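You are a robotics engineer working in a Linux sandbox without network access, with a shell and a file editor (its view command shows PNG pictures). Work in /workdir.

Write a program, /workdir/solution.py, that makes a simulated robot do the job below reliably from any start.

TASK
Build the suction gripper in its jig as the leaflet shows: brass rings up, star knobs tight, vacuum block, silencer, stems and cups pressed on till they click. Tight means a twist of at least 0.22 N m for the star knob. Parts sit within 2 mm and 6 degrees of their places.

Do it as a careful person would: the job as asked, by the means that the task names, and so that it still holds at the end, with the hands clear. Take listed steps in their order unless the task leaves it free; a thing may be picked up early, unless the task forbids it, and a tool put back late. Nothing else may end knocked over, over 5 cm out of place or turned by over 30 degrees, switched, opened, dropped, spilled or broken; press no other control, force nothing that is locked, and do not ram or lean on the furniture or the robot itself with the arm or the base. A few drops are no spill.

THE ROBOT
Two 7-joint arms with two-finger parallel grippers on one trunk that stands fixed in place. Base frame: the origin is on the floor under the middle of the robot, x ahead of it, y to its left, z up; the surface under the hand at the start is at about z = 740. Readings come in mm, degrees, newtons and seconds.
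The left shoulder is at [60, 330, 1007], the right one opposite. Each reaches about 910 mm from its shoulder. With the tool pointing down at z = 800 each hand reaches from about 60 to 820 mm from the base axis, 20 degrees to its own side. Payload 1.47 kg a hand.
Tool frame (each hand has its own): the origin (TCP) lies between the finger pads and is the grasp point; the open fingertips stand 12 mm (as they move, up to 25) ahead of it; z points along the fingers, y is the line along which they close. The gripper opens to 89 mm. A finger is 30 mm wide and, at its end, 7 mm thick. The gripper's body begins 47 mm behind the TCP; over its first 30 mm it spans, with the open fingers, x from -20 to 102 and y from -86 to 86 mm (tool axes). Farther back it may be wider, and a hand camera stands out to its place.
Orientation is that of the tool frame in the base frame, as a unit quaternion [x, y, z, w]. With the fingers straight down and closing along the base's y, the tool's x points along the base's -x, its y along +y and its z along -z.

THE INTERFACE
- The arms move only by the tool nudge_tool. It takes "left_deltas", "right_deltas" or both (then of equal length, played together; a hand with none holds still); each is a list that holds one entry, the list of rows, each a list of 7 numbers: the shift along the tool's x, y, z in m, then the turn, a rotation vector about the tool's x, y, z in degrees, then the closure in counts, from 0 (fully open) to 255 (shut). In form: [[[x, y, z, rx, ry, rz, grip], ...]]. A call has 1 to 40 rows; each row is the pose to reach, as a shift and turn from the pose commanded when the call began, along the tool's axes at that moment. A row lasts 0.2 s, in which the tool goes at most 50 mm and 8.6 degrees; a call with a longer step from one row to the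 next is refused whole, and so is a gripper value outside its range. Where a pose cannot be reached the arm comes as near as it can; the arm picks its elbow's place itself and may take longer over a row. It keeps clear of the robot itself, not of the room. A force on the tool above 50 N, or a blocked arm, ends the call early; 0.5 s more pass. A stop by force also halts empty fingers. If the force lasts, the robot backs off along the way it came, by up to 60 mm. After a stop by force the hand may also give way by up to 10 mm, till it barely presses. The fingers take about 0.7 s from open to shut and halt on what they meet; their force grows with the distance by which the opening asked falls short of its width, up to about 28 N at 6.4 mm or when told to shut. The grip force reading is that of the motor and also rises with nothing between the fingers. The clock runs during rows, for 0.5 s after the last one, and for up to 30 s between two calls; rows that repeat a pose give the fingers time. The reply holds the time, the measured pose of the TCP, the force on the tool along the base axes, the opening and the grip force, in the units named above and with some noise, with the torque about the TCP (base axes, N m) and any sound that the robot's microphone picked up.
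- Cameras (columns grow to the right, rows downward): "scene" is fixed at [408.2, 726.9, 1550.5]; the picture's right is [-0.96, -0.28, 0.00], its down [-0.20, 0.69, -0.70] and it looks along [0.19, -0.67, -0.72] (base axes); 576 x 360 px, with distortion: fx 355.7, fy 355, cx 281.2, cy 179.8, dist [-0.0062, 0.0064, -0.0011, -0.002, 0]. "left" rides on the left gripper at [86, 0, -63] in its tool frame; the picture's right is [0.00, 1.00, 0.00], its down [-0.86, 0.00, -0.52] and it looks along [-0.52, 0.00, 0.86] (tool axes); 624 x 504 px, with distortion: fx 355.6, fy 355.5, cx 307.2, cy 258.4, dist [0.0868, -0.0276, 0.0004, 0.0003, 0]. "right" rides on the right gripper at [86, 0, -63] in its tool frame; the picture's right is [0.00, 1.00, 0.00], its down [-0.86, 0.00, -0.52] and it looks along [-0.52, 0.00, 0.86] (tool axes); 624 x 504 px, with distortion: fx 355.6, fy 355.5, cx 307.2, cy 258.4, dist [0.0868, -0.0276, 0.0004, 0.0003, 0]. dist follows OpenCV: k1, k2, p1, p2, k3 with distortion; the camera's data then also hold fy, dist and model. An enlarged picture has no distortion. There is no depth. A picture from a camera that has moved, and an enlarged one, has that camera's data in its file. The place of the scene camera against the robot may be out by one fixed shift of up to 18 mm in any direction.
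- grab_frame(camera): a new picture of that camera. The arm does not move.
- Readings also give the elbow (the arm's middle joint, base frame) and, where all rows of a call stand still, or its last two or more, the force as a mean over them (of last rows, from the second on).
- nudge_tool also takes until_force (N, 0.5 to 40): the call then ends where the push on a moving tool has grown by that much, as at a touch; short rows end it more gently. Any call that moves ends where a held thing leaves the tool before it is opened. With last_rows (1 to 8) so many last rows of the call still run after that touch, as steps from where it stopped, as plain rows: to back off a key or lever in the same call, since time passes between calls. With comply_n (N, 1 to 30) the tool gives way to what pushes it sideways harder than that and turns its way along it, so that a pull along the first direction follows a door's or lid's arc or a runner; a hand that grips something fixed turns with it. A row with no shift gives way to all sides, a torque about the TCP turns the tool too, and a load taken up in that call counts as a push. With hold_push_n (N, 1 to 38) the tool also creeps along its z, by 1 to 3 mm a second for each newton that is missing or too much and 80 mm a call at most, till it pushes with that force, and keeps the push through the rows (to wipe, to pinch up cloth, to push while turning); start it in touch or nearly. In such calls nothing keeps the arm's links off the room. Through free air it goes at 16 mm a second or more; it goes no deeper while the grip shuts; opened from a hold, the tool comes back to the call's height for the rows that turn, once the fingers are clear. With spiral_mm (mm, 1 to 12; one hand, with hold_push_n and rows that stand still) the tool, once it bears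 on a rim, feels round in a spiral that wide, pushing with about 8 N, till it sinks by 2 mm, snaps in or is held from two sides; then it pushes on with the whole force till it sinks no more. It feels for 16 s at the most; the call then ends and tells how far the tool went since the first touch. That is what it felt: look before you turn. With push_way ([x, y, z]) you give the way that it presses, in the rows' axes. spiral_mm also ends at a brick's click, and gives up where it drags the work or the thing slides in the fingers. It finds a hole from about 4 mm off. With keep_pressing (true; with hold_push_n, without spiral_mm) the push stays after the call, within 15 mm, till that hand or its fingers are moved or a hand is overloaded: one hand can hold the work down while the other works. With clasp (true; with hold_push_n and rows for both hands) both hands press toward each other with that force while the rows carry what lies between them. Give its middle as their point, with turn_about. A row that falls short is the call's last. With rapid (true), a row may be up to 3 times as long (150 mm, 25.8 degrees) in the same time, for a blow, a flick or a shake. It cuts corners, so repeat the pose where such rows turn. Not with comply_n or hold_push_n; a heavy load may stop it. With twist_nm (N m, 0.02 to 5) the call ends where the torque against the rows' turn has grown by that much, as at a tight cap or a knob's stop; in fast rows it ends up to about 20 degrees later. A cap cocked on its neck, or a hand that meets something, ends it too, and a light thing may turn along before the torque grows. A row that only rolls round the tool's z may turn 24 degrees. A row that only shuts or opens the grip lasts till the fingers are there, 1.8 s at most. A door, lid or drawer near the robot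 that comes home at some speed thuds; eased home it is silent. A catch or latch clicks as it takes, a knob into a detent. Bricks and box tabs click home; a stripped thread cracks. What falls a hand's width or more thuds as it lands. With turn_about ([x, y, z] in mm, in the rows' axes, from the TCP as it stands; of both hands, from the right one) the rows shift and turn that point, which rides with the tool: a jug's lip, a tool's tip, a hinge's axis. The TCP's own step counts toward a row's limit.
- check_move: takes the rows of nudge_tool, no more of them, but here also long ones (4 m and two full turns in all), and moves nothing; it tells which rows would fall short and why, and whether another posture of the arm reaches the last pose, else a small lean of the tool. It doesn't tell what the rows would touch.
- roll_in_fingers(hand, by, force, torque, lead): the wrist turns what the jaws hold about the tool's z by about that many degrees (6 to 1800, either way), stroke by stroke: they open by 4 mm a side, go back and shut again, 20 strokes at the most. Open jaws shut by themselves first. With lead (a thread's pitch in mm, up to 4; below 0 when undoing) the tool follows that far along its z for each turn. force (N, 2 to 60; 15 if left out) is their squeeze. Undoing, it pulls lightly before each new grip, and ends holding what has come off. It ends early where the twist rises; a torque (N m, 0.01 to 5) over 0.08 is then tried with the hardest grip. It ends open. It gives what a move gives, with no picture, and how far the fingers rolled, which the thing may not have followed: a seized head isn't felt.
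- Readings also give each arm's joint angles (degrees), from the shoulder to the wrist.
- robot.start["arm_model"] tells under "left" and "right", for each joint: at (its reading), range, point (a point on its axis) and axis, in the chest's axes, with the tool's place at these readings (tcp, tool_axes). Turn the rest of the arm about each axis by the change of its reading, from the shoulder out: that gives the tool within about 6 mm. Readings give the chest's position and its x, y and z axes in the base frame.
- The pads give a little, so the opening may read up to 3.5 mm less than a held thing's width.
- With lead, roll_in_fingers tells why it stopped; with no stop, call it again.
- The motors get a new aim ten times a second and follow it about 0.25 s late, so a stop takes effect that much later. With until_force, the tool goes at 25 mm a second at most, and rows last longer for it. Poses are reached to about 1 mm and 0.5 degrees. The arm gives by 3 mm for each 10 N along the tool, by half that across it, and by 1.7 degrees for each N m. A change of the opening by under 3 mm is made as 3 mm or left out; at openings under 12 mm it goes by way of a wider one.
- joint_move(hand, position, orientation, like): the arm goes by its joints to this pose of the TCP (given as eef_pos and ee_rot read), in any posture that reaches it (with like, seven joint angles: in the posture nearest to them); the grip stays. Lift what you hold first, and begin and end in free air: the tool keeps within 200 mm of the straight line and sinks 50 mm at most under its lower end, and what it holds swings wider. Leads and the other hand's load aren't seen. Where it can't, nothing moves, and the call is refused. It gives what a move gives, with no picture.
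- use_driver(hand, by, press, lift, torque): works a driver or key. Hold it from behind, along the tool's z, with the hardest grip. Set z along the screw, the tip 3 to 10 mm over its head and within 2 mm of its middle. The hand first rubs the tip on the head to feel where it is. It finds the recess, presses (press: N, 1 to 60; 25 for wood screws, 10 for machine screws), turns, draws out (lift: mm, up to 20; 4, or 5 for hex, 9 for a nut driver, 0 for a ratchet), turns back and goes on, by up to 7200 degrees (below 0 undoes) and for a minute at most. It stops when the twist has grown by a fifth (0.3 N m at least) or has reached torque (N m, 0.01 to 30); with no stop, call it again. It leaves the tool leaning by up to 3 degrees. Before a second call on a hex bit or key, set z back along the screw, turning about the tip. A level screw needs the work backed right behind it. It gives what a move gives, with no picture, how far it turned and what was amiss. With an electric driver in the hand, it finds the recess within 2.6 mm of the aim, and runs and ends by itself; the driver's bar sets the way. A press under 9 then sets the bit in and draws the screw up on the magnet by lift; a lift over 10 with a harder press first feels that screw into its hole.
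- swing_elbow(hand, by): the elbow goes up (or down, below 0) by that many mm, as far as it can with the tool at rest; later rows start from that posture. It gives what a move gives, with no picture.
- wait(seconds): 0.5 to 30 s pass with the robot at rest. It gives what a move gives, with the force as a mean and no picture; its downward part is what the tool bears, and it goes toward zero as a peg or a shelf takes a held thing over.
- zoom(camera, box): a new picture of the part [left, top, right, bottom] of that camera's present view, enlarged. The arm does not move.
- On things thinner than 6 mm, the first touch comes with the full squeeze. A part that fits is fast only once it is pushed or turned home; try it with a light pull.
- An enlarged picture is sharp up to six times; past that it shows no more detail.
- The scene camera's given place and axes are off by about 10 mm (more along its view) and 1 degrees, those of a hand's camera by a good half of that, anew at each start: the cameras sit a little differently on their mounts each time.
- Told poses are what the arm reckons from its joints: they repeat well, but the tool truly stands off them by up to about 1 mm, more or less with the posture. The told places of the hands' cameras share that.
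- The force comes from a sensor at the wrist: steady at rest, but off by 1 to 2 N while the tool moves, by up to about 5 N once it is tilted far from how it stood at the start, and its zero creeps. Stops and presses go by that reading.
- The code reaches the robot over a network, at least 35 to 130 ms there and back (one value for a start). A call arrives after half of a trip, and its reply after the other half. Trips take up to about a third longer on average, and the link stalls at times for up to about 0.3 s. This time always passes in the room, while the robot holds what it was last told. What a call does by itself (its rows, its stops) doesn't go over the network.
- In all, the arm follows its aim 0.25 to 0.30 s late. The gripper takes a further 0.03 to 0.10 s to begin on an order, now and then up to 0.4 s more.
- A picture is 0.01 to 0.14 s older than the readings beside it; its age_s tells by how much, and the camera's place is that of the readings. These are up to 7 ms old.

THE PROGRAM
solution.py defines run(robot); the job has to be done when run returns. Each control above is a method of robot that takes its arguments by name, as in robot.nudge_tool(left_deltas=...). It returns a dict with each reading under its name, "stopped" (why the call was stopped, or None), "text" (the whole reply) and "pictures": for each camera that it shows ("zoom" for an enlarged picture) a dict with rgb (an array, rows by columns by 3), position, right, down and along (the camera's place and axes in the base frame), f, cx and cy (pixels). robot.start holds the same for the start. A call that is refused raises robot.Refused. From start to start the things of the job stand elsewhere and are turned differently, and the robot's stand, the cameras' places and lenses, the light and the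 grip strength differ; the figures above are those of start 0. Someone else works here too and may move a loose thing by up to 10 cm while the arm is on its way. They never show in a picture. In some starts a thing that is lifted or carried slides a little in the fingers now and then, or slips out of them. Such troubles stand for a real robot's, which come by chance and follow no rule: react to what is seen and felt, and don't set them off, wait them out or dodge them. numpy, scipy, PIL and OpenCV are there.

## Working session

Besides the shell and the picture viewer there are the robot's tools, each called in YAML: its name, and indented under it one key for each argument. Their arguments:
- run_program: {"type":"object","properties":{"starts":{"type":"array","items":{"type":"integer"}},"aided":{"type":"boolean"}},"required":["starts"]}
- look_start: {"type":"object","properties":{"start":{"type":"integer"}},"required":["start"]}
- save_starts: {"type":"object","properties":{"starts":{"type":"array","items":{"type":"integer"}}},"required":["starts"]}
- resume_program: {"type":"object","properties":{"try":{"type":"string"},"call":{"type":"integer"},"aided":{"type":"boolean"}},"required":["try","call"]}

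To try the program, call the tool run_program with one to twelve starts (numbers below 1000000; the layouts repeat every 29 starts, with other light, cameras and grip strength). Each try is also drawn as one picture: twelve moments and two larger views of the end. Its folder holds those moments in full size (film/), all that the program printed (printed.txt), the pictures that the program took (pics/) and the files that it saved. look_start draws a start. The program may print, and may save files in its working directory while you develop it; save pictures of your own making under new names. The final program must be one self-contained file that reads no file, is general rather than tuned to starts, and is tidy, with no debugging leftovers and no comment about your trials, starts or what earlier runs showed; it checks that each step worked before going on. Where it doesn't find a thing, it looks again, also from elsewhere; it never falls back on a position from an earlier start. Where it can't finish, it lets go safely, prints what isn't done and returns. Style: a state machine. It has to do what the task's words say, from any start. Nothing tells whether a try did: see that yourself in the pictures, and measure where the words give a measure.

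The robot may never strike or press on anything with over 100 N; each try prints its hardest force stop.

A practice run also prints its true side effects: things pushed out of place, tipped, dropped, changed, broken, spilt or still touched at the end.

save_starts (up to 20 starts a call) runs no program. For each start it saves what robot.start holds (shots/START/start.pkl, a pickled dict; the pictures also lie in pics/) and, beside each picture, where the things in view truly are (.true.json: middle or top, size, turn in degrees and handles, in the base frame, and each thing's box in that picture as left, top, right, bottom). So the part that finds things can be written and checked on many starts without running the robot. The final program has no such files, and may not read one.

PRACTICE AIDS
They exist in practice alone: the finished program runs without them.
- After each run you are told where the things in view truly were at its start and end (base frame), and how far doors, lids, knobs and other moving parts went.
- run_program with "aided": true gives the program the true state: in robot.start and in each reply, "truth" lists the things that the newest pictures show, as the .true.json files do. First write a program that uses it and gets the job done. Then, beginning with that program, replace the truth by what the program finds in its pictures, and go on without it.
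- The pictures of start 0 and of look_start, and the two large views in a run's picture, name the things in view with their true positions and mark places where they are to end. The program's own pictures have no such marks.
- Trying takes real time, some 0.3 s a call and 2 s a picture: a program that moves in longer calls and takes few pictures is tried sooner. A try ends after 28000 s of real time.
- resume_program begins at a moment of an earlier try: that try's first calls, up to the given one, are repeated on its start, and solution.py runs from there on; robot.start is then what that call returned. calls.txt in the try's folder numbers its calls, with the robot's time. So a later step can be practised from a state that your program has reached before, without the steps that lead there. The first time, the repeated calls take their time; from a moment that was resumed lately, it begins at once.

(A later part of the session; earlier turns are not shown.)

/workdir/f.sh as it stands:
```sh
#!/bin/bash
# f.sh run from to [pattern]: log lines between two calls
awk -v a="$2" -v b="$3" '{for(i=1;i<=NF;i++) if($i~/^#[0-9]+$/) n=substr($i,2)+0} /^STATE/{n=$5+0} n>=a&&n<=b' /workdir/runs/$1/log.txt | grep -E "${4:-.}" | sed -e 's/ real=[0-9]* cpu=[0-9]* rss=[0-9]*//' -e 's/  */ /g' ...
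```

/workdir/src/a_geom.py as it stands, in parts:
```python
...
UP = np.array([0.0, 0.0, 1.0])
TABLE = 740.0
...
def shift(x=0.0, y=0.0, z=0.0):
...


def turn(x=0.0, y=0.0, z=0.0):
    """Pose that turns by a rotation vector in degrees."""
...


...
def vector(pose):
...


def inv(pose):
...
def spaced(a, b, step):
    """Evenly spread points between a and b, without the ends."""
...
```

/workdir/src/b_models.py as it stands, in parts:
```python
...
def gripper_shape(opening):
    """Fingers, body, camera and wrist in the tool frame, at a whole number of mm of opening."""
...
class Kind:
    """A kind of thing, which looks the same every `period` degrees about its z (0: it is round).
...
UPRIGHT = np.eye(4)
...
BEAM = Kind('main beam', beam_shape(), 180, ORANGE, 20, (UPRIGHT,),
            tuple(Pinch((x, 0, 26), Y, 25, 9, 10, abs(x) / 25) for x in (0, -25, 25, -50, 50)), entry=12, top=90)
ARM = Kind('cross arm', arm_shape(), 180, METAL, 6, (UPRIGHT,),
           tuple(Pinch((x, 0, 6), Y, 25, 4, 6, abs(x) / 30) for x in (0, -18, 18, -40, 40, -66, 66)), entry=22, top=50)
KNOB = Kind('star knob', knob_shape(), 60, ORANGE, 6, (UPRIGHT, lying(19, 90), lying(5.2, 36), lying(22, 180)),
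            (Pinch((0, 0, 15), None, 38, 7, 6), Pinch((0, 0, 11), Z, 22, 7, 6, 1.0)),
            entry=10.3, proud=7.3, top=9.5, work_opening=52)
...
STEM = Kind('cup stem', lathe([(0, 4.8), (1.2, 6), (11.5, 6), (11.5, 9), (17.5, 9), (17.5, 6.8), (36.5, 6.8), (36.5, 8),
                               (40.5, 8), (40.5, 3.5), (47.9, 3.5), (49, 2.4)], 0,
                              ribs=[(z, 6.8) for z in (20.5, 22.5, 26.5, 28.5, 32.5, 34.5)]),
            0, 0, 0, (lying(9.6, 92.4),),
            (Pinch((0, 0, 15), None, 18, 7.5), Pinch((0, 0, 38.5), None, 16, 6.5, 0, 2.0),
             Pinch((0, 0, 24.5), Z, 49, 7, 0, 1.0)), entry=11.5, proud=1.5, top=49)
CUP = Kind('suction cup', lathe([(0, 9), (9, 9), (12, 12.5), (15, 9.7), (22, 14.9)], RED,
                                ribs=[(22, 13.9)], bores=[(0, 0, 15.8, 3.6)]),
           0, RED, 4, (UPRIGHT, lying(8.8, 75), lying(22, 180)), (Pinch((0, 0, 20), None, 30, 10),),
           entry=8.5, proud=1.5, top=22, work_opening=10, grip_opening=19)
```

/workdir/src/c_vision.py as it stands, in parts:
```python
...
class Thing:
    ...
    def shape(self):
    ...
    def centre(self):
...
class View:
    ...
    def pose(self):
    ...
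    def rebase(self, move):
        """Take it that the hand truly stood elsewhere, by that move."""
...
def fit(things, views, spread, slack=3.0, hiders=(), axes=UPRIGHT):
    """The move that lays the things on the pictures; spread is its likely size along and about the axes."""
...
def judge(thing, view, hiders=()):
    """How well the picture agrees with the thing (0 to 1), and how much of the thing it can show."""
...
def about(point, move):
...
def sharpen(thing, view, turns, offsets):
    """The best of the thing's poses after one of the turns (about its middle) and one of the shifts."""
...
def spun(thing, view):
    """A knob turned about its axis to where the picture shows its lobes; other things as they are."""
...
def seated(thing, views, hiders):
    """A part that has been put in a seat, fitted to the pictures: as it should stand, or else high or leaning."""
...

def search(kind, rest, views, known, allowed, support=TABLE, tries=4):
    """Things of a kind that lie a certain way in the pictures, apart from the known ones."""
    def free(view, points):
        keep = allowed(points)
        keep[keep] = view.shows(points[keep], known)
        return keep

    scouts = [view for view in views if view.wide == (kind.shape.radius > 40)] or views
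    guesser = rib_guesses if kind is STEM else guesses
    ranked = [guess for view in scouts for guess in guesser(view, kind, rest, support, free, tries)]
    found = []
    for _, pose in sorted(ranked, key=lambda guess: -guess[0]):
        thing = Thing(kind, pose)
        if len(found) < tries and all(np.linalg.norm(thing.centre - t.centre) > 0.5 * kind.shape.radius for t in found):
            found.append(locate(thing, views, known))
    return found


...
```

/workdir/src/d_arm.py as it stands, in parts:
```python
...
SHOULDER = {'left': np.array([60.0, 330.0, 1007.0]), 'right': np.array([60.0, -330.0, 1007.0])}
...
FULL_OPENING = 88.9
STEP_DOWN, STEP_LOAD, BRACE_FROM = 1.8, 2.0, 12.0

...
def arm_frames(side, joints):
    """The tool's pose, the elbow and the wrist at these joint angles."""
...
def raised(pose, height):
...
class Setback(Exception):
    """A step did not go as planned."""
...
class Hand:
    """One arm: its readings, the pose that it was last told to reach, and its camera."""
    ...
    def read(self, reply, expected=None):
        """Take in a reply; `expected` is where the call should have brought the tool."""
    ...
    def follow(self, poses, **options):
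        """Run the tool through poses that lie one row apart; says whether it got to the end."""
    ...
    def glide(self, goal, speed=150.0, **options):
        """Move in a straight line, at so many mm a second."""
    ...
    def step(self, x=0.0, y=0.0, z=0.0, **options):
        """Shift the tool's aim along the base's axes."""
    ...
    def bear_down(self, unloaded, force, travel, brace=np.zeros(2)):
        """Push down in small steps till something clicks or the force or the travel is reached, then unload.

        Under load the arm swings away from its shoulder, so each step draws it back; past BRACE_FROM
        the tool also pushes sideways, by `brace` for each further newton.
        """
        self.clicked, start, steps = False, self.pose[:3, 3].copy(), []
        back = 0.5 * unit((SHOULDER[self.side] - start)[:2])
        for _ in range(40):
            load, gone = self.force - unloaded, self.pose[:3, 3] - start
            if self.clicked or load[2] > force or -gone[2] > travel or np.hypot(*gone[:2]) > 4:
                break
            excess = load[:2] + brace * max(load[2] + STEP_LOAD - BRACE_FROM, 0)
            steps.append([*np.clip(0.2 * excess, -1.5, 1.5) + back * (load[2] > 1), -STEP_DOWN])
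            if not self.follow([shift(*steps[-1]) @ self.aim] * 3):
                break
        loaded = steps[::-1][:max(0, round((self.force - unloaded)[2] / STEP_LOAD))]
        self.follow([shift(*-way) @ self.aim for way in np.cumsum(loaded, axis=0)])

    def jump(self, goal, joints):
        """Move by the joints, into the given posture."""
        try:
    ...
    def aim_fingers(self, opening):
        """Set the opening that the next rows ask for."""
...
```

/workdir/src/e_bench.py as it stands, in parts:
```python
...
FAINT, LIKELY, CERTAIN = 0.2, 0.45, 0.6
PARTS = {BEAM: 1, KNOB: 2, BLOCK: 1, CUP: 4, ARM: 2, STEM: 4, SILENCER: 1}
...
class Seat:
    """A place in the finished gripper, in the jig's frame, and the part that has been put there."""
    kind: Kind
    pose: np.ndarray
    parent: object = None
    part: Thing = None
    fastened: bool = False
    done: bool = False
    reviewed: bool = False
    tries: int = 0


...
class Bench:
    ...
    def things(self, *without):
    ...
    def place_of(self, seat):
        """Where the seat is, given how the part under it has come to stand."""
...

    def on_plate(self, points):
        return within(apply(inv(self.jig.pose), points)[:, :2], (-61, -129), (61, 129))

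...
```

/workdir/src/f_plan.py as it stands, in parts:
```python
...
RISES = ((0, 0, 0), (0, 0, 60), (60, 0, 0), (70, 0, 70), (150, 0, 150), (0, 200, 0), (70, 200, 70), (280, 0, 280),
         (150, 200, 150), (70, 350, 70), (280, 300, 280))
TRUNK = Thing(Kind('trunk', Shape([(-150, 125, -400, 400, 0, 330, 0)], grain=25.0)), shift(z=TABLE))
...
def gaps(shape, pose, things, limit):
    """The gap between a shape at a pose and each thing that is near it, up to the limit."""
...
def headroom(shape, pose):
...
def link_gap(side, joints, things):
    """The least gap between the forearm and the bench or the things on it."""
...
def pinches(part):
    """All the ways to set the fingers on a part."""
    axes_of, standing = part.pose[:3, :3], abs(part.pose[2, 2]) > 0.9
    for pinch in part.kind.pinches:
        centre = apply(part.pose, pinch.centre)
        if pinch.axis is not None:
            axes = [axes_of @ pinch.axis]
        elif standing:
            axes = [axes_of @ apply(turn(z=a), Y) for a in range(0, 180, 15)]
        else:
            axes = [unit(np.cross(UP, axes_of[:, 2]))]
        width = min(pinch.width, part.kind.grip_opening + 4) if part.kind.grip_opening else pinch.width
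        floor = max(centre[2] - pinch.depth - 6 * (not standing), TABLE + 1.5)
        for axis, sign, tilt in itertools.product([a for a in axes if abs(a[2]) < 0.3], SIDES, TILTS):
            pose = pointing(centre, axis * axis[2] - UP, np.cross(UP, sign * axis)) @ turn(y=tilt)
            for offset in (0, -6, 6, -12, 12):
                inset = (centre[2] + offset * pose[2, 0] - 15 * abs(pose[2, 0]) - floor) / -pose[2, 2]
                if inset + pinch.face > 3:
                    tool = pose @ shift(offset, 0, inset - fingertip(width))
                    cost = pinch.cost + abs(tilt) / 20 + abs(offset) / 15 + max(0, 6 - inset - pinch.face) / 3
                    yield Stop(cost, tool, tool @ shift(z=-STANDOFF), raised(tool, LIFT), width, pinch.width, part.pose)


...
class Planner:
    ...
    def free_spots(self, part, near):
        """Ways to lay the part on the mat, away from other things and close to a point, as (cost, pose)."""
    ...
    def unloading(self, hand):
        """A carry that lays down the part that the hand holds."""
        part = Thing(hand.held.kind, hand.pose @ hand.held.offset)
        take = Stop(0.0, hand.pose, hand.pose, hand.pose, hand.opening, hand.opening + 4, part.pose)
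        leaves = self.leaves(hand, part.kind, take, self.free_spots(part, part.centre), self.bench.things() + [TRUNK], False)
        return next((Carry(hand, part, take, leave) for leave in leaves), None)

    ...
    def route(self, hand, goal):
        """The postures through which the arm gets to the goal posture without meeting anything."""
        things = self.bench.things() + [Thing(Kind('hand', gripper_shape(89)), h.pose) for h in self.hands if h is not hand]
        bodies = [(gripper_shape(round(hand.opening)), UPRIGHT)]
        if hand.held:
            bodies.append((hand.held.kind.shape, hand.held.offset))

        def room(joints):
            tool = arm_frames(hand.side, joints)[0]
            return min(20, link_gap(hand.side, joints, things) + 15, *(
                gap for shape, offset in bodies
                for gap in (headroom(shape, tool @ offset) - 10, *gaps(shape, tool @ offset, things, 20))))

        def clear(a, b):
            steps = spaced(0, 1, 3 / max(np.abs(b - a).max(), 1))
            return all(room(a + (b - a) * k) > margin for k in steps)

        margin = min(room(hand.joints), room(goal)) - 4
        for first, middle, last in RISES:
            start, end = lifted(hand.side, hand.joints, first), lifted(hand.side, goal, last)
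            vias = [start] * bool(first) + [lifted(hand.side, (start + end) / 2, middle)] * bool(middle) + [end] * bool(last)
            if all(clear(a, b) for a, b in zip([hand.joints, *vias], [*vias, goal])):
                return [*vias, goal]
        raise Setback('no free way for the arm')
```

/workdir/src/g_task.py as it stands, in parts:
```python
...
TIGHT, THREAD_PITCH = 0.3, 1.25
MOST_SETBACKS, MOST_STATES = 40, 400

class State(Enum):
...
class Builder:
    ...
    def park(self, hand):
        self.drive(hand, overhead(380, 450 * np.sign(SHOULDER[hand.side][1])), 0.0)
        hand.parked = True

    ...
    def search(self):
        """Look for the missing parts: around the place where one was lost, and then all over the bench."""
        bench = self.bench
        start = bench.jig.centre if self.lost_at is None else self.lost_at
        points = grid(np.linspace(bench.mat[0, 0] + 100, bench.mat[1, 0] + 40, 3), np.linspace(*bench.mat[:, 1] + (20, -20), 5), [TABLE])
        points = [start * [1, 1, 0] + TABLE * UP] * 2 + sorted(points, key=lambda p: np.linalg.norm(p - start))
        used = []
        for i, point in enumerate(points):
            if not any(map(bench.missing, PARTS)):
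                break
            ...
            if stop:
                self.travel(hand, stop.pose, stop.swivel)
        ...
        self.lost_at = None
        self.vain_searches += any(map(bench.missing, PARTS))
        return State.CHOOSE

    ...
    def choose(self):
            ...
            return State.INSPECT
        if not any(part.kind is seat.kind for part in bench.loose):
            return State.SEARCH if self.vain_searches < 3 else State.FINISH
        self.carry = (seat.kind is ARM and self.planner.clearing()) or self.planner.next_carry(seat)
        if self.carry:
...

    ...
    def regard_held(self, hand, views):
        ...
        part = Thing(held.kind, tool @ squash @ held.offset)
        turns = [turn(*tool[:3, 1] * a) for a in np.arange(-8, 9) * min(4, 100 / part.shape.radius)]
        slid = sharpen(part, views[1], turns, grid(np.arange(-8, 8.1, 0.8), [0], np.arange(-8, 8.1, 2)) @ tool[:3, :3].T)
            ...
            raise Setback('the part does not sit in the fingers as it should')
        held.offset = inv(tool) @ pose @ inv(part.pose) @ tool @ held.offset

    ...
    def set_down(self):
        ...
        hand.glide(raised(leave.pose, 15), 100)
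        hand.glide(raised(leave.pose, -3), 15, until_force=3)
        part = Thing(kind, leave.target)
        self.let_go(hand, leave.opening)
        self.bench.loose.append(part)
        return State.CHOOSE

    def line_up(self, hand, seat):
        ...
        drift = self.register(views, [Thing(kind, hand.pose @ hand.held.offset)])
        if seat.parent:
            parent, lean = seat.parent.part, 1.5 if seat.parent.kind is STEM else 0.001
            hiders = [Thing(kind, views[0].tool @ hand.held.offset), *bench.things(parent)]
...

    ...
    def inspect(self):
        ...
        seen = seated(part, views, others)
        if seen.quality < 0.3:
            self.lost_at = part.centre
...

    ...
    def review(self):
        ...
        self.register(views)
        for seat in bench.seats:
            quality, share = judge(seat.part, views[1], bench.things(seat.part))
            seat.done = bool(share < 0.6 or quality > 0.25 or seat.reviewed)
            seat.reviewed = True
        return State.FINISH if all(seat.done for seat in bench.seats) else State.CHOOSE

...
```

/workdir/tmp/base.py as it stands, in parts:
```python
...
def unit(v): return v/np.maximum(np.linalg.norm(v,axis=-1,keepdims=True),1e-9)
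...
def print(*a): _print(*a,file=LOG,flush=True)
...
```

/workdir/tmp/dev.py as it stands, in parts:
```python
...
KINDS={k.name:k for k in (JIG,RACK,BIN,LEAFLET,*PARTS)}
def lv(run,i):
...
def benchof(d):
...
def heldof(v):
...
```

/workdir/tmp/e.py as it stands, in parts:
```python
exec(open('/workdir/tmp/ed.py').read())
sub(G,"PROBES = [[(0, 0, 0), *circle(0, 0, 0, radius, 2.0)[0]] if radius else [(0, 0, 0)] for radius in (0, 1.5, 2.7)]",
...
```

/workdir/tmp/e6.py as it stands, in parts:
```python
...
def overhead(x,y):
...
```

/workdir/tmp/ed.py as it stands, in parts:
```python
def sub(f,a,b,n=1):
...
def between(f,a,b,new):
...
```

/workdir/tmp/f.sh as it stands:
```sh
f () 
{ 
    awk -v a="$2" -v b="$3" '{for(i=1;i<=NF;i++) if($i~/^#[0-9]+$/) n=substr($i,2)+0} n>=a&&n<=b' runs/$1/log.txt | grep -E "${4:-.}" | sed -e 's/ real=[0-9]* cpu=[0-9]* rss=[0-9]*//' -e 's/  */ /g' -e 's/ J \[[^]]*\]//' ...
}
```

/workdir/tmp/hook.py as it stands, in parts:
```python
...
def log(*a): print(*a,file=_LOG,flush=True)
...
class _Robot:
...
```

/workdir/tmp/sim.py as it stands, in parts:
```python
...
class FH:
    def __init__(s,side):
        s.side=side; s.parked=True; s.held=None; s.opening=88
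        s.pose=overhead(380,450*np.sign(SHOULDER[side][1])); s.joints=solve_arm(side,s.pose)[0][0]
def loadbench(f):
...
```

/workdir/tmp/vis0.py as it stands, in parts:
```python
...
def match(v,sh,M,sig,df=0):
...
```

```bash
cd /workdir && sed -n 500,506p runs/024_start12/calls.txt; grep -E "#50[4-9] " runs/024_start12/log.txt | cut -c1-170; cat mk.sh; cat tmp/ed.py
cat > tmp/exp.py <<'E'
def run(robot):
    Hand.view_of=lambda s,p:None
    robot.start['pictures']={'left':0,'right':0}
    h=Hand(_Robot(robot),'left'); h.aim_fingers(10)
    top=h.aim.copy(); top[:3,3]=(688.2,15.3,879.6)
    brace=np.array([-23/62.5,0])
    def ramp(n):
        h.glide(raised(top,5),80); u=h.force
        h.glide(raised(top,-5),10,until_force=3)
        h.clicked=False; steps=[]; back=0.5*unit((SHOULDER['left']-h.pose[:3,3])[:2]); loads=[]
        for _ in range(n):
            load=h.force-u; excess=load[:2]+brace*max(load[2]+2-12,0)
            steps.append([*np.clip(0.2*excess,-1.5,1.5)+back*(load[2]>1),-1.8])
            h.follow([shift(*steps[-1])@h.aim]*3); loads.append((h.force-u)[2])
        log('steps',np.array(steps[-6:]).round(2).tolist(),'sum',np.sum(steps,0),'loads',np.round(loads,1))
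        return u,steps,loads
    def unload(u,steps):
        if not h.stopped: h.follow([shift(*-w)@h.aim for w in np.cumsum(steps[::-1],axis=0)])
        h.step(z=8,speed=30); h.glide(raised(top,20),40)
    for extra in (6,7.5,9,11):
        log('=== big step',extra)
        u,steps,loads=ramp(15); s=np.mean(steps[-5:],0)*extra
        h.follow([shift(*s/2)@h.aim]+[shift(*s)@h.aim]*2); log('clicked',h.clicked,h.text[:300].replace('\n',' | '))
        unload(u,steps+[s/2,s/2])
        if h.clicked: break
    log('=== hold push')
    u,steps,loads=ramp(15); s=np.mean(steps[-5:],0); way=h.aim[:3,:3].T@unit(s)
    h.follow([h.aim]*15,hold_push_n=38,push_way=way.tolist(),keep_pressing=True); log(h.text.replace('\n',' | ')[:900])
    h.read(h.robot.wait(seconds=1))
    h.step(z=8,speed=30); h.step(z=20,speed=30)
E
./mk.sh tmp/exp.py
```

```text
500 1036.0 s nudge_tool
501 1037.2 s nudge_tool
502 1038.3 s nudge_tool
503 1038.4 s grab_frame
504 1038.5 s zoom
505 1040.8 s nudge_tool
506 1042.4 s nudge_tool
    1036.0 #504 l press [687.1  16.6 888.3] err [ 0.3  0.2 -1. ] F [ 0.2 -0.6 -1.4] op 10.5 J [26 48  1 62 -1 65  1] 
    1037.2 #505 l fasten [688.9  16.1 921.3] err [ 0.3  0.3 -0.3] F [ 0.2 -0.7 -1.1] op 10.1 J [26 52  1 47 -1 77  0] 
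    1038.3 #506 l move_fingers [688.9  16.1 921.2] err [ 0.2  0.3 -0.4] F [ 0.1 -0.8 -1.1] op 10.1 J [26 52  1 47 -1 77  0] 
    1040.8 #509 l press [687.7  15.4 884.6] err [-0.5  0.1 -0.2] F [-0.2 -0.5 -0.9] op 10.5 J [26 52  1 54 -1 71  1] 
#!/bin/bash
# mk.sh [extra files]: development build
cd /workdir && cat src/[a-z]_*.py tmp/hook.py "$@" > solution.py && python3 -m py_compile solution.py
def sub(f,a,b,n=1):
    f='/workdir/src/'+f; s=open(f).read(); assert s.count(a)>=1,(f,a); open(f,'w').write(s.replace(a,b) if n==0 else s.replace(a,b,n))
def between(f,a,b,new):
    f='/workdir/src/'+f; s=open(f).read(); i=s.index(a); j=s.index(b,i) if b else len(s); open(f,'w').write(s[:i]+new+s[j:])
A,M,V,D,B,P,G='a_geom.py b_models.py c_vision.py d_arm.py e_bench.py f_plan.py g_task.py'.split()
```

resume_program:
  try: "024_start12"
  call: 502

```text
start 12: the program ran to its end; ended at 1086 s after 41 calls; force stops 0; side effects: none; picture: runs/025_start12/film.png
truly, at the start (base frame, mm): main beam middle [517.0, 360.0, 769.0], turned -173.0 degrees; cross arm middle [513.0, 280.0, 746.0], turned 99.0 degrees; cross arm middle [807.0, 352.0, 746.0], turned 159.0 degrees; cup stem middle [545.0, -78.0, 749.0], turned 142.0 degrees; suction cup middle [486.0, -13.0, 751.0], turned 42.0 degrees; cup stem middle [539.0, -213.0, 749.0], turned 133.0 degrees; suction cup middle [503.0, 59.0, 751.0], turned 72.0 degrees; star knob middle [692.0, 379.0, 751.0], turned -111.0 degrees; cup stem middle [612.0, -276.0, 749.0], turned -107.0 degrees; suction cup middle [614.0, -105.0, 751.0], turned 49.0 degrees; cup stem middle [516.0, -351.0, 749.0], turned -124.0 degrees; suction cup middle [406.0, 84.0, 751.0], turned -128.0 degrees; star knob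 middle [530.0, 439.0, 751.0], turned -101.0 degrees; vacuum block middle [485.0, 135.0, 752.0], turned 136.0 degrees; silencer middle [420.0, -111.0, 748.0], turned 65.0 degrees
truly, at the end (base frame, mm): main beam middle [620.0, 100.0, 783.0], turned 89.0 degrees; cross arm middle [619.0, 15.0, 796.0], turned -90.0 degrees; cross arm middle [621.0, 185.0, 796.0], turned 90.0 degrees; cup stem middle [691.0, 185.0, 815.0], turned 78.0 degrees; suction cup middle [486.0, -13.0, 751.0], turned 42.0 degrees; cup stem middle [689.0, 15.0, 815.0], turned -101.0 degrees; suction cup middle [503.0, 59.0, 751.0], turned 72.0 degrees; star knob middle [619.0, 15.0, 813.0], turned -169.0 degrees; cup stem middle [549.0, 16.0, 816.0], turned 123.0 degrees; suction cup middle [689.0, 15.0, 842.0], turned 51.0 degrees; cup stem middle [551.0, 186.0, 815.0], turned -176.0 degrees; suction cup middle [406.0, 84.0, 751.0], turned -128.0 degrees; star knob middle [621.0, 185.0, 813.0], turned -169.0 degrees; vacuum block middle [620.0, 100.0, 802.0], turned -91.0 degrees; silencer middle [620.0, 100.0, 825.0], turned 162.0 degrees; gripper leaflet middle [884.0, -16.0, 873.0], turned -101.0 degrees
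```

```bash
cd /workdir && W=330 ./f.sh 025_start12 0 100 | grep -v "ramp \[" | cut -c1-1000; grep "ramp" runs/025_start12/log.txt | cut -c1-110 | sed -n '14,17p;31,34p'
```

```text
 1031.4 #0 l __init__ [678.8 17.7 886.5] F [ 0. -0.8 -1.1] op 10.1 
=== big step 6
steps [[-0.78, 0.22, -1.8], [-0.61, 0.08, -1.8], [-0.81, 0.14, -1.8], [-0.89, 0.26, -1.8], [-0.76, 0.16, -1.8], [-0.59, 0.08, -1.8]] sum [ -8.6 3. -27. ] loads [ 2.9 5. 6. 8.4 9.8 12.2 13.1 15.3 17.2 18.4 19.6 21.7 23.5 23.6 25.8]
 1054.3 #18 l run [687.3 15.9 878.7] err [ 3.8 -0.4 12.6] F [-0.1 -0.3 1.4] op 9.8 heard: snap: the arm was blocked (hand on something outside)
clicked True time_s: 1054.3 | left_eef_pos: [687.3, 15.9, 878.7] | left_ee_rot: [0.973, -0.229, 0.025, 0.004] | left_force: [-0.1, -0.3, 1.4] | left_wrist_torque: [0.07, 0.07, 0.02] | left_opening: 9.8 | left_finger_force: 0.0 | left_joint angles: [25.9, 51.8, 1.5, 55.1, -1.4, 70.1, 0.7] | left_elbow: [295.9, 213.9, 1147.2] | ri
 1055.5 #19 l unload [687.6 15.9 885.6] err [ 0.3 0. -1.1] F [-0.2 -0.9 -1. ] op 10.1 
 1056.7 #20 l unload [689.1 15.2 899.2] err [ 0.9 -0.1 -0.4] F [-0.2 -0.9 -1. ] op 10.1 
=== hold push
steps [[-0.48, 0.06, -1.8], [-0.82, 0.32, -1.8], [-0.51, 0.18, -1.8], [-0.38, 0.04, -1.8], [-0.72, 0.12, -1.8], [-0.72, 0.06, -1.8]] sum [ -6.7 2.4 -27. ] loads [ 2.4 3.5 6.1 8.3 8.6 10.8 13.2 15. 16.7 19.4 19.8 21.3 23.8 25.9 28. ]
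 1081.7 #38 l run [687.9 15.7 878.5] err [ 0.4 -0.1 1.7] F [-0.4 -0.2 1.7] op 9.8: the arm was blocked (hand on something outside)
time_s: 1081.7 | left_eef_pos: [687.9, 15.7, 878.5] | left_ee_rot: [0.973, -0.231, 0.02, 0.004] | left_force: [-0.4, -0.2, 1.7] | left_mean force: [6.18, -1.37, 36.55] | left_wrist_torque: [0.11, 0.05, 0.02] | left_opening: 9.8 | left_finger_force: 0.1 | left_joint angles: [25.8, 52.9, 1.7, 53.1, -1.6, 71.5, 0.6] | left_elbow: [
 1083.3 #39 l run [687.7 15.7 878.6] F [ 0. -0.8 2. ] op 9.8 
 1084.5 #40 l run [687.8 15.5 884.9] err [ 0.1 -0.2 -1.7] F [ 0. -0.9 -1. ] op 10.1 
 1086.1 #41 l run [687.8 15.3 905.9] err [ 0.1 -0.3 -0.3] F [-0.1 -0.9 -0.9] op 10.1 
    1048.8 #14 l ramp [688.7  15.2 878.5] err [ 1.1 -0.2  3. ] F [ 2.1 -0.6 20.6] op 10.1 J [26 54  2 50 -1 74
    1050.0 #15 l ramp [688.6  15.2 878.3] err [ 0.8 -0.3  1.6] F [ 3.4 -1.1 22.4] op 10.1 J [26 54  2 51 -1 73
    1051.2 #16 l ramp [688.4  15.3 878.3] err [ 1.2 -0.3  3. ] F [ 4.3 -1.5 22.5] op 10.1 J [26 53  2 52 -1 72
    1052.4 #17 l ramp [688.1  15.5 878.1] err [0.3 0.1 1.6] F [ 3.2 -1.  24.7] op 10.1 J [26 53  2 52 -1 72  0
    1074.0 #34 l ramp [688.1  15.8 878.2] err [ 0.8 -0.2  3.2] F [ 4.3 -1.6 20.2] op 10.1 J [26 55  2 50 -1 74
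    1075.2 #35 l ramp [688.1  15.7 878.1] err [ 0.4 -0.1  1.7] F [ 3.5 -1.2 22.7] op 10.1 J [26 55  2 50 -1 74
    1076.4 #36 l ramp [688.   15.8 878.2] err [ 0.9 -0.1  3.2] F [ 4.3 -1.5 24.8] op 10.1 J [26 54  2 50 -1 74
    1077.6 #37 l ramp [688.   15.8 878.1] err [ 0.7 -0.1  1.7] F [ 3.6 -0.9 26.9] op 10.1 J [26 54  2 50 -1 74
```

```bash
cd /workdir && cat > tmp/a5.py <<'E'
exec(open('/workdir/tmp/dev.py').read())
import re
for run in sys.argv[1:]:
    out=[]; st=''; 
    for l in open(f'/workdir/runs/{run}/log.txt'):
        if l.startswith('STATE'): st=l.split()[1]
        m=re.match(r'\s+view (\d+) \w+ zoom',l)
        if m: z=int(m.group(1))
        if l.startswith('  DRIFT') and z<75:
            W,Zm=lv(run,z-1),lv(run,z); B=benchof(W.r['bench']); H=heldof(W)
            if B.seats[5].part: break
            drift=fit([B.jig,*B.built],[W],(1.5,1.5,1.5,.25,.25,.25),3.0,[*H,*B.loose])
            for v in (W,Zm): v.rebase(inv(drift))
            H=[Thing(t.kind,inv(drift)@t.pose) for t in H]
            s=''
            for i in range(3):
                seat=B.seats[i]
                if not seat.part and (st=='inspect' or (H and H[0].kind is seat.kind and i==min(j for j in range(3) if not B.seats[j].part))): continue
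                p=seat.part or Thing(seat.kind,B.place_of(seat))
                q,sh=judge(p,W,B.things(p)+H)
                if sh>0.3: s+=f"{'BAA'[i] if seat.part else 'baa'[i]}{q*100:.0f}/{sh*10:.0f} "
            out.append(s)
    print(run,'| '.join(out))
E
python3 tmp/a5.py 022_start0 022_start2 022_start3 022_start4 022_start5 022_start7 022_start19 024_start6 024_start8 024_start9 024_start11 024_start12 024_start16 024_start17; grep -h -B0 "SEATED" runs/02[24]*/log.txt | awk '{print $3}' | sort -n | head -12 | tr '\n' ' '
```

```text
022_start0 | | B96/9 | B77/4 | B86/6 A93/8 | B83/6 | B86/6 A90/8 | B91/6 A81/6 | B91/5 A76/8 | B88/5 A82/7 | B81/5 A92/5 | B92/5 A91/8 | B92/5 A90/8 | A99/7 | A99/7 
022_start2 | B93/9 | B90/5 | B89/8 A83/9 | B84/5 | B86/6 A94/9 | B91/4 A96/9 | B91/4 A81/6 A95/5 | B88/4 A84/6 A94/5 | B83/6 A92/6 | B83/5 A83/7 | B86/5 A68/6 | A71/4 
022_start3 a2/3 | a2/4 | B95/9 | B86/5 | B96/6 A76/7 | B87/5 | B91/6 A86/9 | B80/5 A73/6 | B91/5 A83/8 | B85/5 A51/8 | B80/6 A75/6 | B88/6 A80/7 
022_start4 | B95/9 | B80/5 | B88/8 A77/9 | B82/5 | B84/6 A91/9 | B88/5 A96/6 | B92/5 A80/8 | B92/5 A89/8 | B86/6 A94/6 | B88/5 A83/6 | B89/5 A87/6 | 
022_start5 | B92/9 | B82/5 | B88/8 A80/9 | B92/5 | B84/6 A84/8 | B87/6 A81/5 | B90/5 A82/6 | B88/5 A79/6 | B82/6 A91/6 | B92/5 A89/8 | B73/5 A89/8 | A88/3 | A85/3 
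022_start7 a0/3 | B94/9 | B80/5 | B85/5 | B84/8 A69/9 | B87/5 | B81/6 A85/9 | B86/6 A83/6 | B89/5 A71/6 | B86/5 A50/6 | B79/6 A83/6 | B87/5 A82/8 | B85/5 A73/7 | B86/5 
022_start19 | | B94/9 | B77/4 | B85/6 A79/7 | B89/4 | B94/6 A85/9 | B90/6 A94/6 | B93/5 A58/8 | B88/5 A72/8 | B87/6 A89/6 | B84/5 A80/7 | B90/5 A86/7 | A84/4 | A84/4 
024_start6 a4/4 | a2/3 | B89/9 | B86/5 | B87/6 A67/8 | B84/5 | B90/6 A88/9 | B93/4 A89/8 | B85/5 A77/8 | B87/5 A53/8 | B87/6 A85/6 
024_start8 a1/6 | B89/9 | B87/4 | B94/6 A88/8 | B83/5 | B85/6 A85/9 | B90/5 A85/6 | B89/5 A88/8 | B89/5 A91/8 | B87/6 A73/6 | B85/5 A83/7 | B83/5 A83/7 | 
024_start9 | B94/9 | B86/5 | B87/8 A88/10 | B85/5 | B94/6 A96/9 | B87/6 A96/6 | B83/5 A92/6 | B94/4 A94/6 | B93/6 A94/6 | B88/5 A90/7 | B84/5 A93/7 | A89/4 
024_start11 a3/5 | B87/9 | B81/5 | B88/5 | B84/8 A84/9 | B88/5 | B91/6 A84/9 | A82/9 | B81/4 A83/6 A85/4 | B83/5 A69/6 A82/4 | B83/6 A80/6 | B80/6 A79/6 | B77/6 A86/6 | B82/6 A82/6 | B90/6 A84/7 | B78/6 A82/6 
024_start12 | B96/9 | B84/4 | B91/8 A95/9 | B94/5 | B85/6 A85/8 | B85/5 A97/5 | B90/6 A97/8 | B92/6 A91/7 | B94/5 A96/5 | B91/5 A94/8 | B74/5 A91/8 | A66/5 
024_start16 | B94/9 | B91/5 | B91/6 A64/8 | B88/5 | B88/6 A82/9 | B94/6 A95/6 | B93/5 A93/8 | B88/5 A59/8 | B93/6 A81/6 | B82/5 A89/6 | B65/5 A90/6 | A68/3 
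024_start17 | B89/9 | B90/5 | B89/8 A84/9 | B85/5 | B92/6 A93/9 | B90/6 A89/6 | B91/3 A75/6 A93/5 | B90/3 A80/6 A93/5 | B87/6 A91/6 | B89/5 A80/7 | B80/5 A84/6 | A81/5 | A82/5 
            
```

```bash
cd /workdir && grep -h -A1 "SEATED" runs/02[24]*/log.txt | grep -v "^--" | paste - - | awk '{k=""; for(i=1;i<=NF;i++) if($i=="MISFIT") k=$(i+1); print $3,k}' | sort -n | head -14 | tr '\n' ';'; echo; cat > tmp/a6.py <<'E'
exec(open('/workdir/tmp/dev.py').read())
import re
# phantom tests: run 'seated' for a part in a still empty seat, in the inspect views of its support
for run in sys.argv[1:]:
    st=''; out=[]
    for l in open(f'/workdir/runs/{run}/log.txt'):
        if l.startswith('STATE'): st=l.split()[1]
        m=re.match(r'\s+view (\d+) \w+ zoom',l)
        if m: z=int(m.group(1))
        if l.startswith('  DRIFT') and st=='inspect':
            W,Zm=lv(run,z-1),lv(run,z); B=benchof(W.r['bench'])
            cur=next(s for s in B.seats if not s.done)
            ph=[s for s in B.seats if not s.part and (s.parent is cur or (s.kind is KNOB and cur.kind is ARM and s.pose[1,3]==cur.pose[1,3]))]
            if not ph or (cur.kind.proud and not cur.fastened): continue
            drift=fit([B.jig,*B.built],[W],(1.5,1.5,1.5,.25,.25,.25),3.0,B.loose)
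            for v in (W,Zm): v.rebase(inv(drift))
            for s in ph:
                p=Thing(s.kind,raised(B.place_of(s),s.kind.proud))
                for v in (Zm,W):
                    if judge(p,v,B.things())[1]>0.5:
                        r=seated(p,[W,v],B.things()); out.append(f'{s.kind.name[-4:]}{"z" if v is Zm else "w"}{judge(p,v,B.things())[0]*100:.0f}>{r.quality*100:.0f}'); break
    print(run,' '.join(out))
E
python3 tmp/a6.py 022_start0 022_start2 022_start3 022_start4 022_start5 024_start6 024_start8 024_start17
```

```text
0.46 star;0.65 silencer;0.69 silencer;0.70 silencer;0.70 silencer;0.71 silencer;0.72 silencer;0.73 silencer;0.77 silencer;0.78 cross;0.78 silencer;0.78 silencer;0.78 suction;0.78 suction;
022_start0  armz6>6  armz3>5 knobz0>0 knobz0>0 lockz2>2 knobz0>0 stemz28>54 stemz17>24 knobz0>0 stemz25>51 ncerz2>3  cupz0>0  cupz0>2  cupz0>0  cupz0>0
022_start2  armz3>6  armz4>5 knobz0>0 knobz0>0 lockz2>2 knobz0>0 stemz22>40 stemz23>30 knobz0>0 stemz27>50 stemz17>22 ncerz3>5  cupz0>0  cupz0>0  cupz0>0  cupz0>0
022_start3  armz3>5  armz6>7 knobz0>0 knobz0>0 lockz2>2 knobz0>0 stemz26>46 knobz0>0 stemz25>42 stemz21>20 ncerz1>1  cupz0>0  cupz0>0  cupz0>0  cupz0>0
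022_start4  armz3>5  armz3>4 knobz0>0 knobz0>0 lockz0>0 knobz0>0 stemz23>40 stemz20>22 knobz0>0 stemz21>43 stemz23>26 ncerz0>0  cupz0>0  cupz0>0  cupz0>0  cupz0>0
022_start5  armz3>5  armz5>7 knobz0>0 knobz0>0 lockz1>1 knobz0>0 stemz25>43 stemz24>28 knobz0>0 stemz21>46 ncerz2>3  cupz0>0  cupz0>0  cupz1>1  cupz0>0
024_start6  armz3>5  armz4>6 knobz0>0 knobz0>0 lockz2>2 knobz0>0 stemz20>42 knobz0>0 stemz27>53 stemz17>22 ncerz1>3  cupz0>2  cupz0>0  cupz0>0  cupz2>1
024_start8  armz2>5  armz4>6 knobz0>0 knobz0>0 lockz1>2 knobz0>0 stemz29>52 knobz0>0 stemz27>51 stemz18>21 ncerz0>3  cupz0>0  cupz0>0  cupz0>0  cupz0>0
024_start17  armz5>7  armz3>5 knobz0>0 knobz0>0 lockz2>2 knobz0>0 stemz18>41 stemz22>24 knobz0>0 stemz25>49 stemz20>25 ncerz2>6  cupz1>0  cupz0>0  cupz0>0  cupz0>0
```

```bash
cd /workdir && cat > tmp/e1.py <<'E'
exec(open('/workdir/tmp/ed.py').read())
# 1 route
between(P,"        things = self.bench.things() + [Thing(Kind('hand'","        for first, middle, last in RISES:",'''        things = self.bench.things()
        others = [Thing(Kind('hand', gripper_shape(round(h.opening))), h.pose) for h in self.hands if h is not hand]
        bodies = [(gripper_shape(round(hand.opening)), UPRIGHT)]
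        if hand.held:
            bodies.append((hand.held.kind.shape, hand.held.offset))

        def room(joints):
            tool = arm_frames(hand.side, joints)[0]
            placed = [(shape, tool @ offset) for shape, offset in bodies]
            nearest = [min((gap for body in placed for gap in gaps(*body, group, 20)), default=20) for group in (things, others)]
            return np.minimum([link_gap(hand.side, joints, things) + 15, min(headroom(*body) for body in placed) - 10, *nearest], 20)

        def clear(a, b):
            steps = spaced(0, 1, 3 / max(np.abs(b - a).max(), 1))
            return all((room(a + (b - a) * k) > margins).all() for k in steps)

        margins = np.minimum(room(hand.joints), room(goal)) - 4
''')
sub(G,"overhead(380, 450 * np.sign(SHOULDER[hand.side][1]))","overhead(380, 560 * np.sign(SHOULDER[hand.side][1]))")
# 3 unloading
sub(P,'''        leaves = self.leaves(hand, part.kind, take, self.free_spots(part, part.centre), self.bench.things() + [TRUNK], False)
''','''        targets = [(cost + drop, raised(pose, drop)) for cost, pose in self.free_spots(part, part.centre) for drop in (0, 6)]
        leaves = self.leaves(hand, part.kind, take, targets, self.bench.things() + [TRUNK], False)
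''')
sub(G,"hand.glide(raised(leave.pose, -3), 15, until_force=3)","hand.glide(raised(leave.pose, -9), 15, until_force=3)")
sub(G,"        part = Thing(kind, leave.target)\n","        part = Thing(kind, leave.target)\n        part.pose = raised(part.pose, -headroom(kind.shape, part.pose) * (headroom(kind.shape, part.pose) > 3))\n")
# 4 bear_down
between(D,"        Under load the arm swings","        loaded = steps","""        Under load the arm swings away from its shoulder, so each step draws it back; past BRACE_FROM
        the tool also pushes sideways, by `brace` for each further newton. An arm that has given way by
        much more than SMALL_STEPS counts as blocked, so the steps that are then missing are made as one.
        \"\"\"
        self.clicked, start, steps = False, self.pose[:3, 3].copy(), []
        back = 0.5 * unit((SHOULDER[self.side] - start)[:2])
        while len(steps) <= SMALL_STEPS:
            load, gone = self.force - unloaded, self.pose[:3, 3] - start
            if self.clicked or load[2] > force or -gone[2] > travel or np.hypot(*gone[:2]) > 4:
                break
            excess = load[:2] + brace * max(load[2] + STEP_LOAD - BRACE_FROM, 0)
            more = [[*np.clip(0.2 * excess, -1.5, 1.5) + back * (load[2] > 1), -STEP_DOWN]]
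            if len(steps) == SMALL_STEPS:
                more = [np.mean(steps[-5:], axis=0)] * min(int(np.ceil((force - load[2]) / STEP_LOAD)), 9)
            steps += more
            if not self.follow([shift(*k * np.sum(more, axis=0)) @ self.aim for k in (0.6, 1, 1)]):
                break
""")
sub(D,"STEP_DOWN, STEP_LOAD, BRACE_FROM = 1.8, 2.0, 12.0","STEP_DOWN, STEP_LOAD, SMALL_STEPS, BRACE_FROM = 1.8, 2.0, 16, 12.0")
sub(D,"load[2] > force or -gone","load[2] >= force or -gone")
# 5 pinch floor
sub(P,"        floor = max(centre[2] - pinch.depth - 6 * (not standing), TABLE + 1.5)\n","        dip = abs(axes[0][2]) * (width / 2 + 7)\n        floor = max(centre[2] - pinch.depth - 6 * (not standing), TABLE + 1.5 + dip)\n")
# 6 bounded vain searches
sub(G,'''        if not any(part.kind is seat.kind for part in bench.loose):
            return State.SEARCH if self.vain_searches < 3 else State.FINISH
''','''        if self.vain_searches > MOST_SEARCHES:
            return State.FINISH
        if not any(part.kind is seat.kind for part in bench.loose):
            self.vain_searches += 1
            return State.SEARCH
''')
sub(G,"        self.vain_searches += any(map(bench.missing, PARTS))\n","")
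sub(G,"MOST_SETBACKS, MOST_STATES = 40, 400","MOST_SETBACKS, MOST_SEARCHES, MOST_STATES = 40, 5, 400")
sub(G,"if seen.quality < 0.3:","if seen.quality < (CERTAIN if kind is STEM else 0.3):")
# 7 support check
sub(G,'''        if seat.parent:
            parent, lean''','''        if not bench.verify(views[0], (BEAM, ARM), [Thing(kind, views[0].tool @ hand.held.offset)]):
            raise Setback('a part has left its seat')
        if seat.parent:
            parent, lean''')
between(G,"        for seat in bench.seats:\n            quality, share = judge(seat.part","        return State.FINISH if all(","")
sub(G,"return State.FINISH if all(seat.done for seat in bench.seats) else State.CHOOSE","return State.FINISH if bench.verify(views[1], PARTS) else State.CHOOSE")
sub(B,"    def on_plate(self",'''    def verify(self, view, kinds, hiders=()):
        """Whether the built parts of these kinds still show in their seats; one that does not is reopened, once."""
        for seat in self.seats:
            if seat.done and seat.kind in kinds and not seat.doubted:
                quality, share = judge(seat.part, view, [*hiders, *self.things(seat.part)])
                if share > 0.5 and quality < 0.25:
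                    seat.done, seat.doubted = False, True
                    return False
        return True

    def on_plate(self''')
sub(B,"reviewed: bool","doubted: bool")
# 2 in-hand
between(G,"        turns = [turn(*tool[:3, 1] * a)","        held.offset = inv(tool) @ pose",'''        seen = in_fingers(part, views)
        if seen.quality < 0.35:
            raise Setback('the part does not sit in the fingers as it should')
''')
sub(G,"held.offset = inv(tool) @ pose @ inv(part.pose)","held.offset = inv(tool) @ seen.pose @ inv(part.pose)")
sub(V,"def search(kind, rest",'''def in_fingers(thing, views):
    """A held part fitted to the pictures: as it was gripped, or else slid downward, or lying anyhow between the pads."""
    tool, view = views[0].tool, views[-1]

    def fitted(start, slide, swing, favour):
        spread = (slide, 0.3, slide, 0.5, swing, 5 if thing.kind is KNOB else 0.5)
        seen = Thing(thing.kind, fit([start], views, spread, 1.5, axes=tool) @ start.pose)
        seen.quality = judge(seen, view)[0]
        return seen.quality + favour, seen

    def moved(offset):
        return Thing(thing.kind, shift(*offset) @ thing.pose)

    options = [fitted(thing, 0.5, 2, 0.08)]
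    if options[0][1].quality < 0.9:
        ways = [-UP] if tool[2, 2] < -0.9 else [-UP, tool[:3, 2]]
        options += [fitted(moved(way * length), 0.7, 2, 0.04) for way in ways for length in (1.5, 3, 4.5, 6, 8)]
    if max(seen.quality for _, seen in options) < 0.85:
        ray = unit(thing.centre - view.eye)
        turns = [turn(*tool[:3, 1] * a) for a in np.arange(-8, 9) * min(3, 100 / thing.shape.radius)]
        offsets = np.outer(np.arange(-12, 12.1, 0.6), np.cross(ray, tool[:3, 1]))
        for depth in (-8, -4, 0, 4, 8, 12):
            start = sharpen(spun(moved(ray * depth), view), view, turns, offsets)
            options.append(fitted(spun(start, view), 2, 4, 0.0))
    return max(options, key=lambda option: option[0])[1]


def search(kind, rest''')
E
python3 tmp/e1.py && sed -i 's/overhead(380,450/overhead(380,560/g' tmp/sim.py && ./mk.sh && cat > tmp/t_held.py <<'E'
exec(open('/workdir/tmp/dev.py').read())
import re
rng=np.random.default_rng(int(sys.argv[1]))
mode=sys.argv[2]
for run in sys.argv[3:]:
    out=[]; first=False
    for l in open(f'/workdir/runs/{run}/log.txt'):
        if l.startswith('STATE insert'): first=True
        m=re.match(r'\s+view (\d+) \w+ zoom',l)
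        if m: z=int(m.group(1))
        if l.startswith('  HELD') and first:
            first=False
            W,Zm=lv(run,z-1),lv(run,z); tool=W.tool; k,off=W.r['held']; k=KINDS[k]
            sq=np.diag([1,min(1,W.r['opening']/30) if k is CUP else 1,1,1])
            part=Thing(k,tool@sq@off); t0=time.time(); s=in_fingers(part,[W,Zm]); dt=time.time()-t0
            d=tool[:3,:3].T@(s.centre-part.centre); a=vector(inv(tool)@s.pose@inv(part.pose)@tool)[3:]
            if mode=='plain':
                if np.linalg.norm(d)>1.8 or abs(a[1])>3: out.append(f'{z}:{k.name[-4:]} {d.round(1)} {a.round(0)} q{s.quality:.2f} {dt:.1f}s')
            else:
                e=tool[:3,:3]@[rng.uniform(-8,8),0,rng.uniform(-8,8)]; b=rng.uniform(-1,1)*min(10,250/k.shape.radius)
                p2=Thing(k,shift(*e)@about(s.centre,turn(*tool[:3,1]*b)@turn(*s.pose[:3,2]*(rng.uniform(-30,30) if k is KNOB else 0)))@s.pose)
                s2=in_fingers(p2,[W,Zm]); err=np.linalg.norm(s2.pose[:3,3]-s.pose[:3,3])
                out.append(f'{k.name[-4:]}:{err:.1f}'+(f'(q{s2.quality:.2f}/{s.quality:.2f})' if err>1.5 else ''))
    print(run,' '.join(out),flush=True)
E
(python3 tmp/t_held.py 0 plain 022_start0 022_start2 022_start3 022_start4 022_start5 022_start7 022_start19 > tmp/o1.txt & python3 tmp/t_held.py 0 plain 024_start6 024_start8 024_start9 024_start11 024_start12 024_start16 024_start17 > tmp/o2.txt; wait); cat tmp/o1.txt tmp/o2.txt
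```

```text
022_start0 
022_start2 
022_start3 34:beam [ 0.1 -0.2  4.2] [-0. -0. -0.] q0.95 0.1s
022_start4 153: cup [1.  0.3 5.1] [ 0.  0. -0.] q0.95 0.2s
022_start5 
022_start7 44: arm [-0.3 -0.1  4. ] [-0. -0. -0.] q0.88 0.2s 100:stem [ 0.2  0.1 -0.1] [0. 3. 0.] q0.93 0.0s
022_start19 
024_start6 
024_start8 
024_start9 
024_start11 37: arm [0.3 0.2 2.8] [ 0. -0. -0.] q1.00 0.2s 59:knob [-8.2  0.2  8.1] [ 0.  3. 15.] q0.99 0.4s 73:knob [-3.5  0.1  5.1] [ 0. -3.  0.] q0.98 0.1s 112:stem [-4.4  0.3  0.2] [-0. -1. -0.] q0.97 0.3s
024_start12 
024_start16 
024_start17 109:stem [-0.6 -0.1  0.9] [ 0. -3. -0.] q0.90 0.3s
```

```bash
cd /workdir && (python3 tmp/t_held.py 0 pert 022_start0 022_start2 022_start3 022_start4 022_start5 022_start7 022_start19 > tmp/o1.txt & python3 tmp/t_held.py 1 pert 024_start6 024_start8 024_start9 024_start11 024_start12 024_start16 024_start17 > tmp/o2.txt; wait); cat tmp/o1.txt tmp/o2.txt
```

```text
022_start0 beam:0.5  arm:0.0  arm:0.1 knob:0.1 knob:2.8(q0.98/1.00) lock:0.9 ncer:1.3 stem:0.9 stem:6.3(q0.87/0.86) stem:2.3(q0.90/0.88) stem:4.8(q0.85/0.94)  cup:0.4  cup:0.1  cup:2.3(q0.86/0.90)  cup:0.0
022_start2 beam:0.1  arm:0.0  arm:0.0 knob:0.0 knob:0.2 lock:1.5(q0.97/1.00) ncer:0.4 stem:7.0(q0.73/0.94) stem:0.1 stem:1.5(q0.90/0.90) stem:4.2(q0.84/0.90)  cup:0.2  cup:0.2  cup:6.0(q0.86/1.00)  cup:0.1
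022_start3 beam:0.7  arm:0.0  arm:0.0 knob:0.3 knob:7.5(q0.86/0.99) lock:0.3 ncer:0.6 stem:0.4 stem:0.1 stem:0.0 stem:0.5  cup:0.3  cup:0.3  cup:3.3(q0.86/0.94)  cup:0.4
022_start4 beam:0.1  arm:0.0  arm:0.5 knob:0.0 knob:0.1 lock:0.3 ncer:0.2 stem:0.1 stem:0.0 stem:0.6 stem:8.3(q0.73/0.85)  cup:0.2  cup:0.0  cup:2.4(q0.86/0.97)  cup:0.0
022_start5 beam:1.3  arm:0.0  arm:0.0 knob:0.2 knob:0.1 lock:0.4 ncer:1.0 stem:0.6 stem:9.1(q0.73/0.92) stem:8.3(q0.79/0.91) stem:0.1  cup:12.4(q0.86/0.88)  cup:0.2  cup:0.1  cup:0.2
022_start7 beam:0.0  arm:0.0  arm:0.0 knob:0.1 knob:0.1 lock:0.0 ncer:0.2 stem:0.7 stem:4.7(q0.86/0.93) stem:1.4 stem:1.1  cup:0.3  cup:0.2  cup:0.0  cup:0.1
022_start19 beam:6.4(q0.83/0.94)  arm:0.0  arm:0.4 knob:2.4(q0.95/0.98) knob:0.2 lock:0.7 ncer:0.2 stem:0.1 stem:1.1 stem:2.8(q0.91/0.93) stem:0.4  cup:1.2  cup:0.6  cup:0.1  cup:0.6
024_start6 beam:0.1  arm:0.0  arm:0.0 knob:0.3 knob:1.5(q0.98/0.99) lock:0.5 ncer:0.3 stem:0.9 stem:0.1 stem:0.4 stem:0.5  cup:0.0  cup:0.7  cup:0.0  cup:0.3
024_start8 beam:2.2(q0.86/0.88)  arm:0.0  arm:0.0 knob:0.0 knob:0.1 lock:0.4 ncer:0.4 stem:0.2 stem:7.5(q0.90/0.92) stem:0.3 stem:18.8(q0.82/0.95)  cup:0.6  cup:0.0  cup:0.1  cup:2.7(q0.88/0.95)
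024_start9 beam:3.0(q0.90/0.95)  arm:0.0  arm:0.0 knob:0.0 knob:0.2 lock:0.1 ncer:0.9 stem:2.2(q0.93/0.94) stem:0.1 stem:1.3
024_start11 beam:0.1  arm:0.0  arm:0.1 knob:0.2 knob:0.3 knob:1.0 lock:0.4 ncer:0.3 stem:6.0(q0.87/0.95) stem:3.7(q0.91/0.97)
024_start12 beam:0.1  arm:0.2  arm:0.1 knob:0.0 knob:0.3 lock:0.8 ncer:0.6 stem:0.1 stem:0.1 stem:0.5 stem:1.2  cup:0.1
024_start16 beam:0.1  arm:0.0  arm:0.0 knob:1.2 knob:0.3 lock:0.1 ncer:0.2 stem:0.2 stem:0.0 stem:2.8(q0.90/0.92) stem:0.4  cup:0.1  cup:0.3  cup:0.3  cup:0.1
024_start17 beam:3.0(q0.88/0.91)  arm:0.0  arm:0.1 knob:0.2 knob:0.0 lock:0.7 ncer:1.6(q0.92/0.92) stem:0.2 stem:5.3(q0.86/0.92) stem:0.2 stem:1.0  cup:6.5(q0.89/0.98)  cup:0.1  cup:0.1  cup:0.4
```

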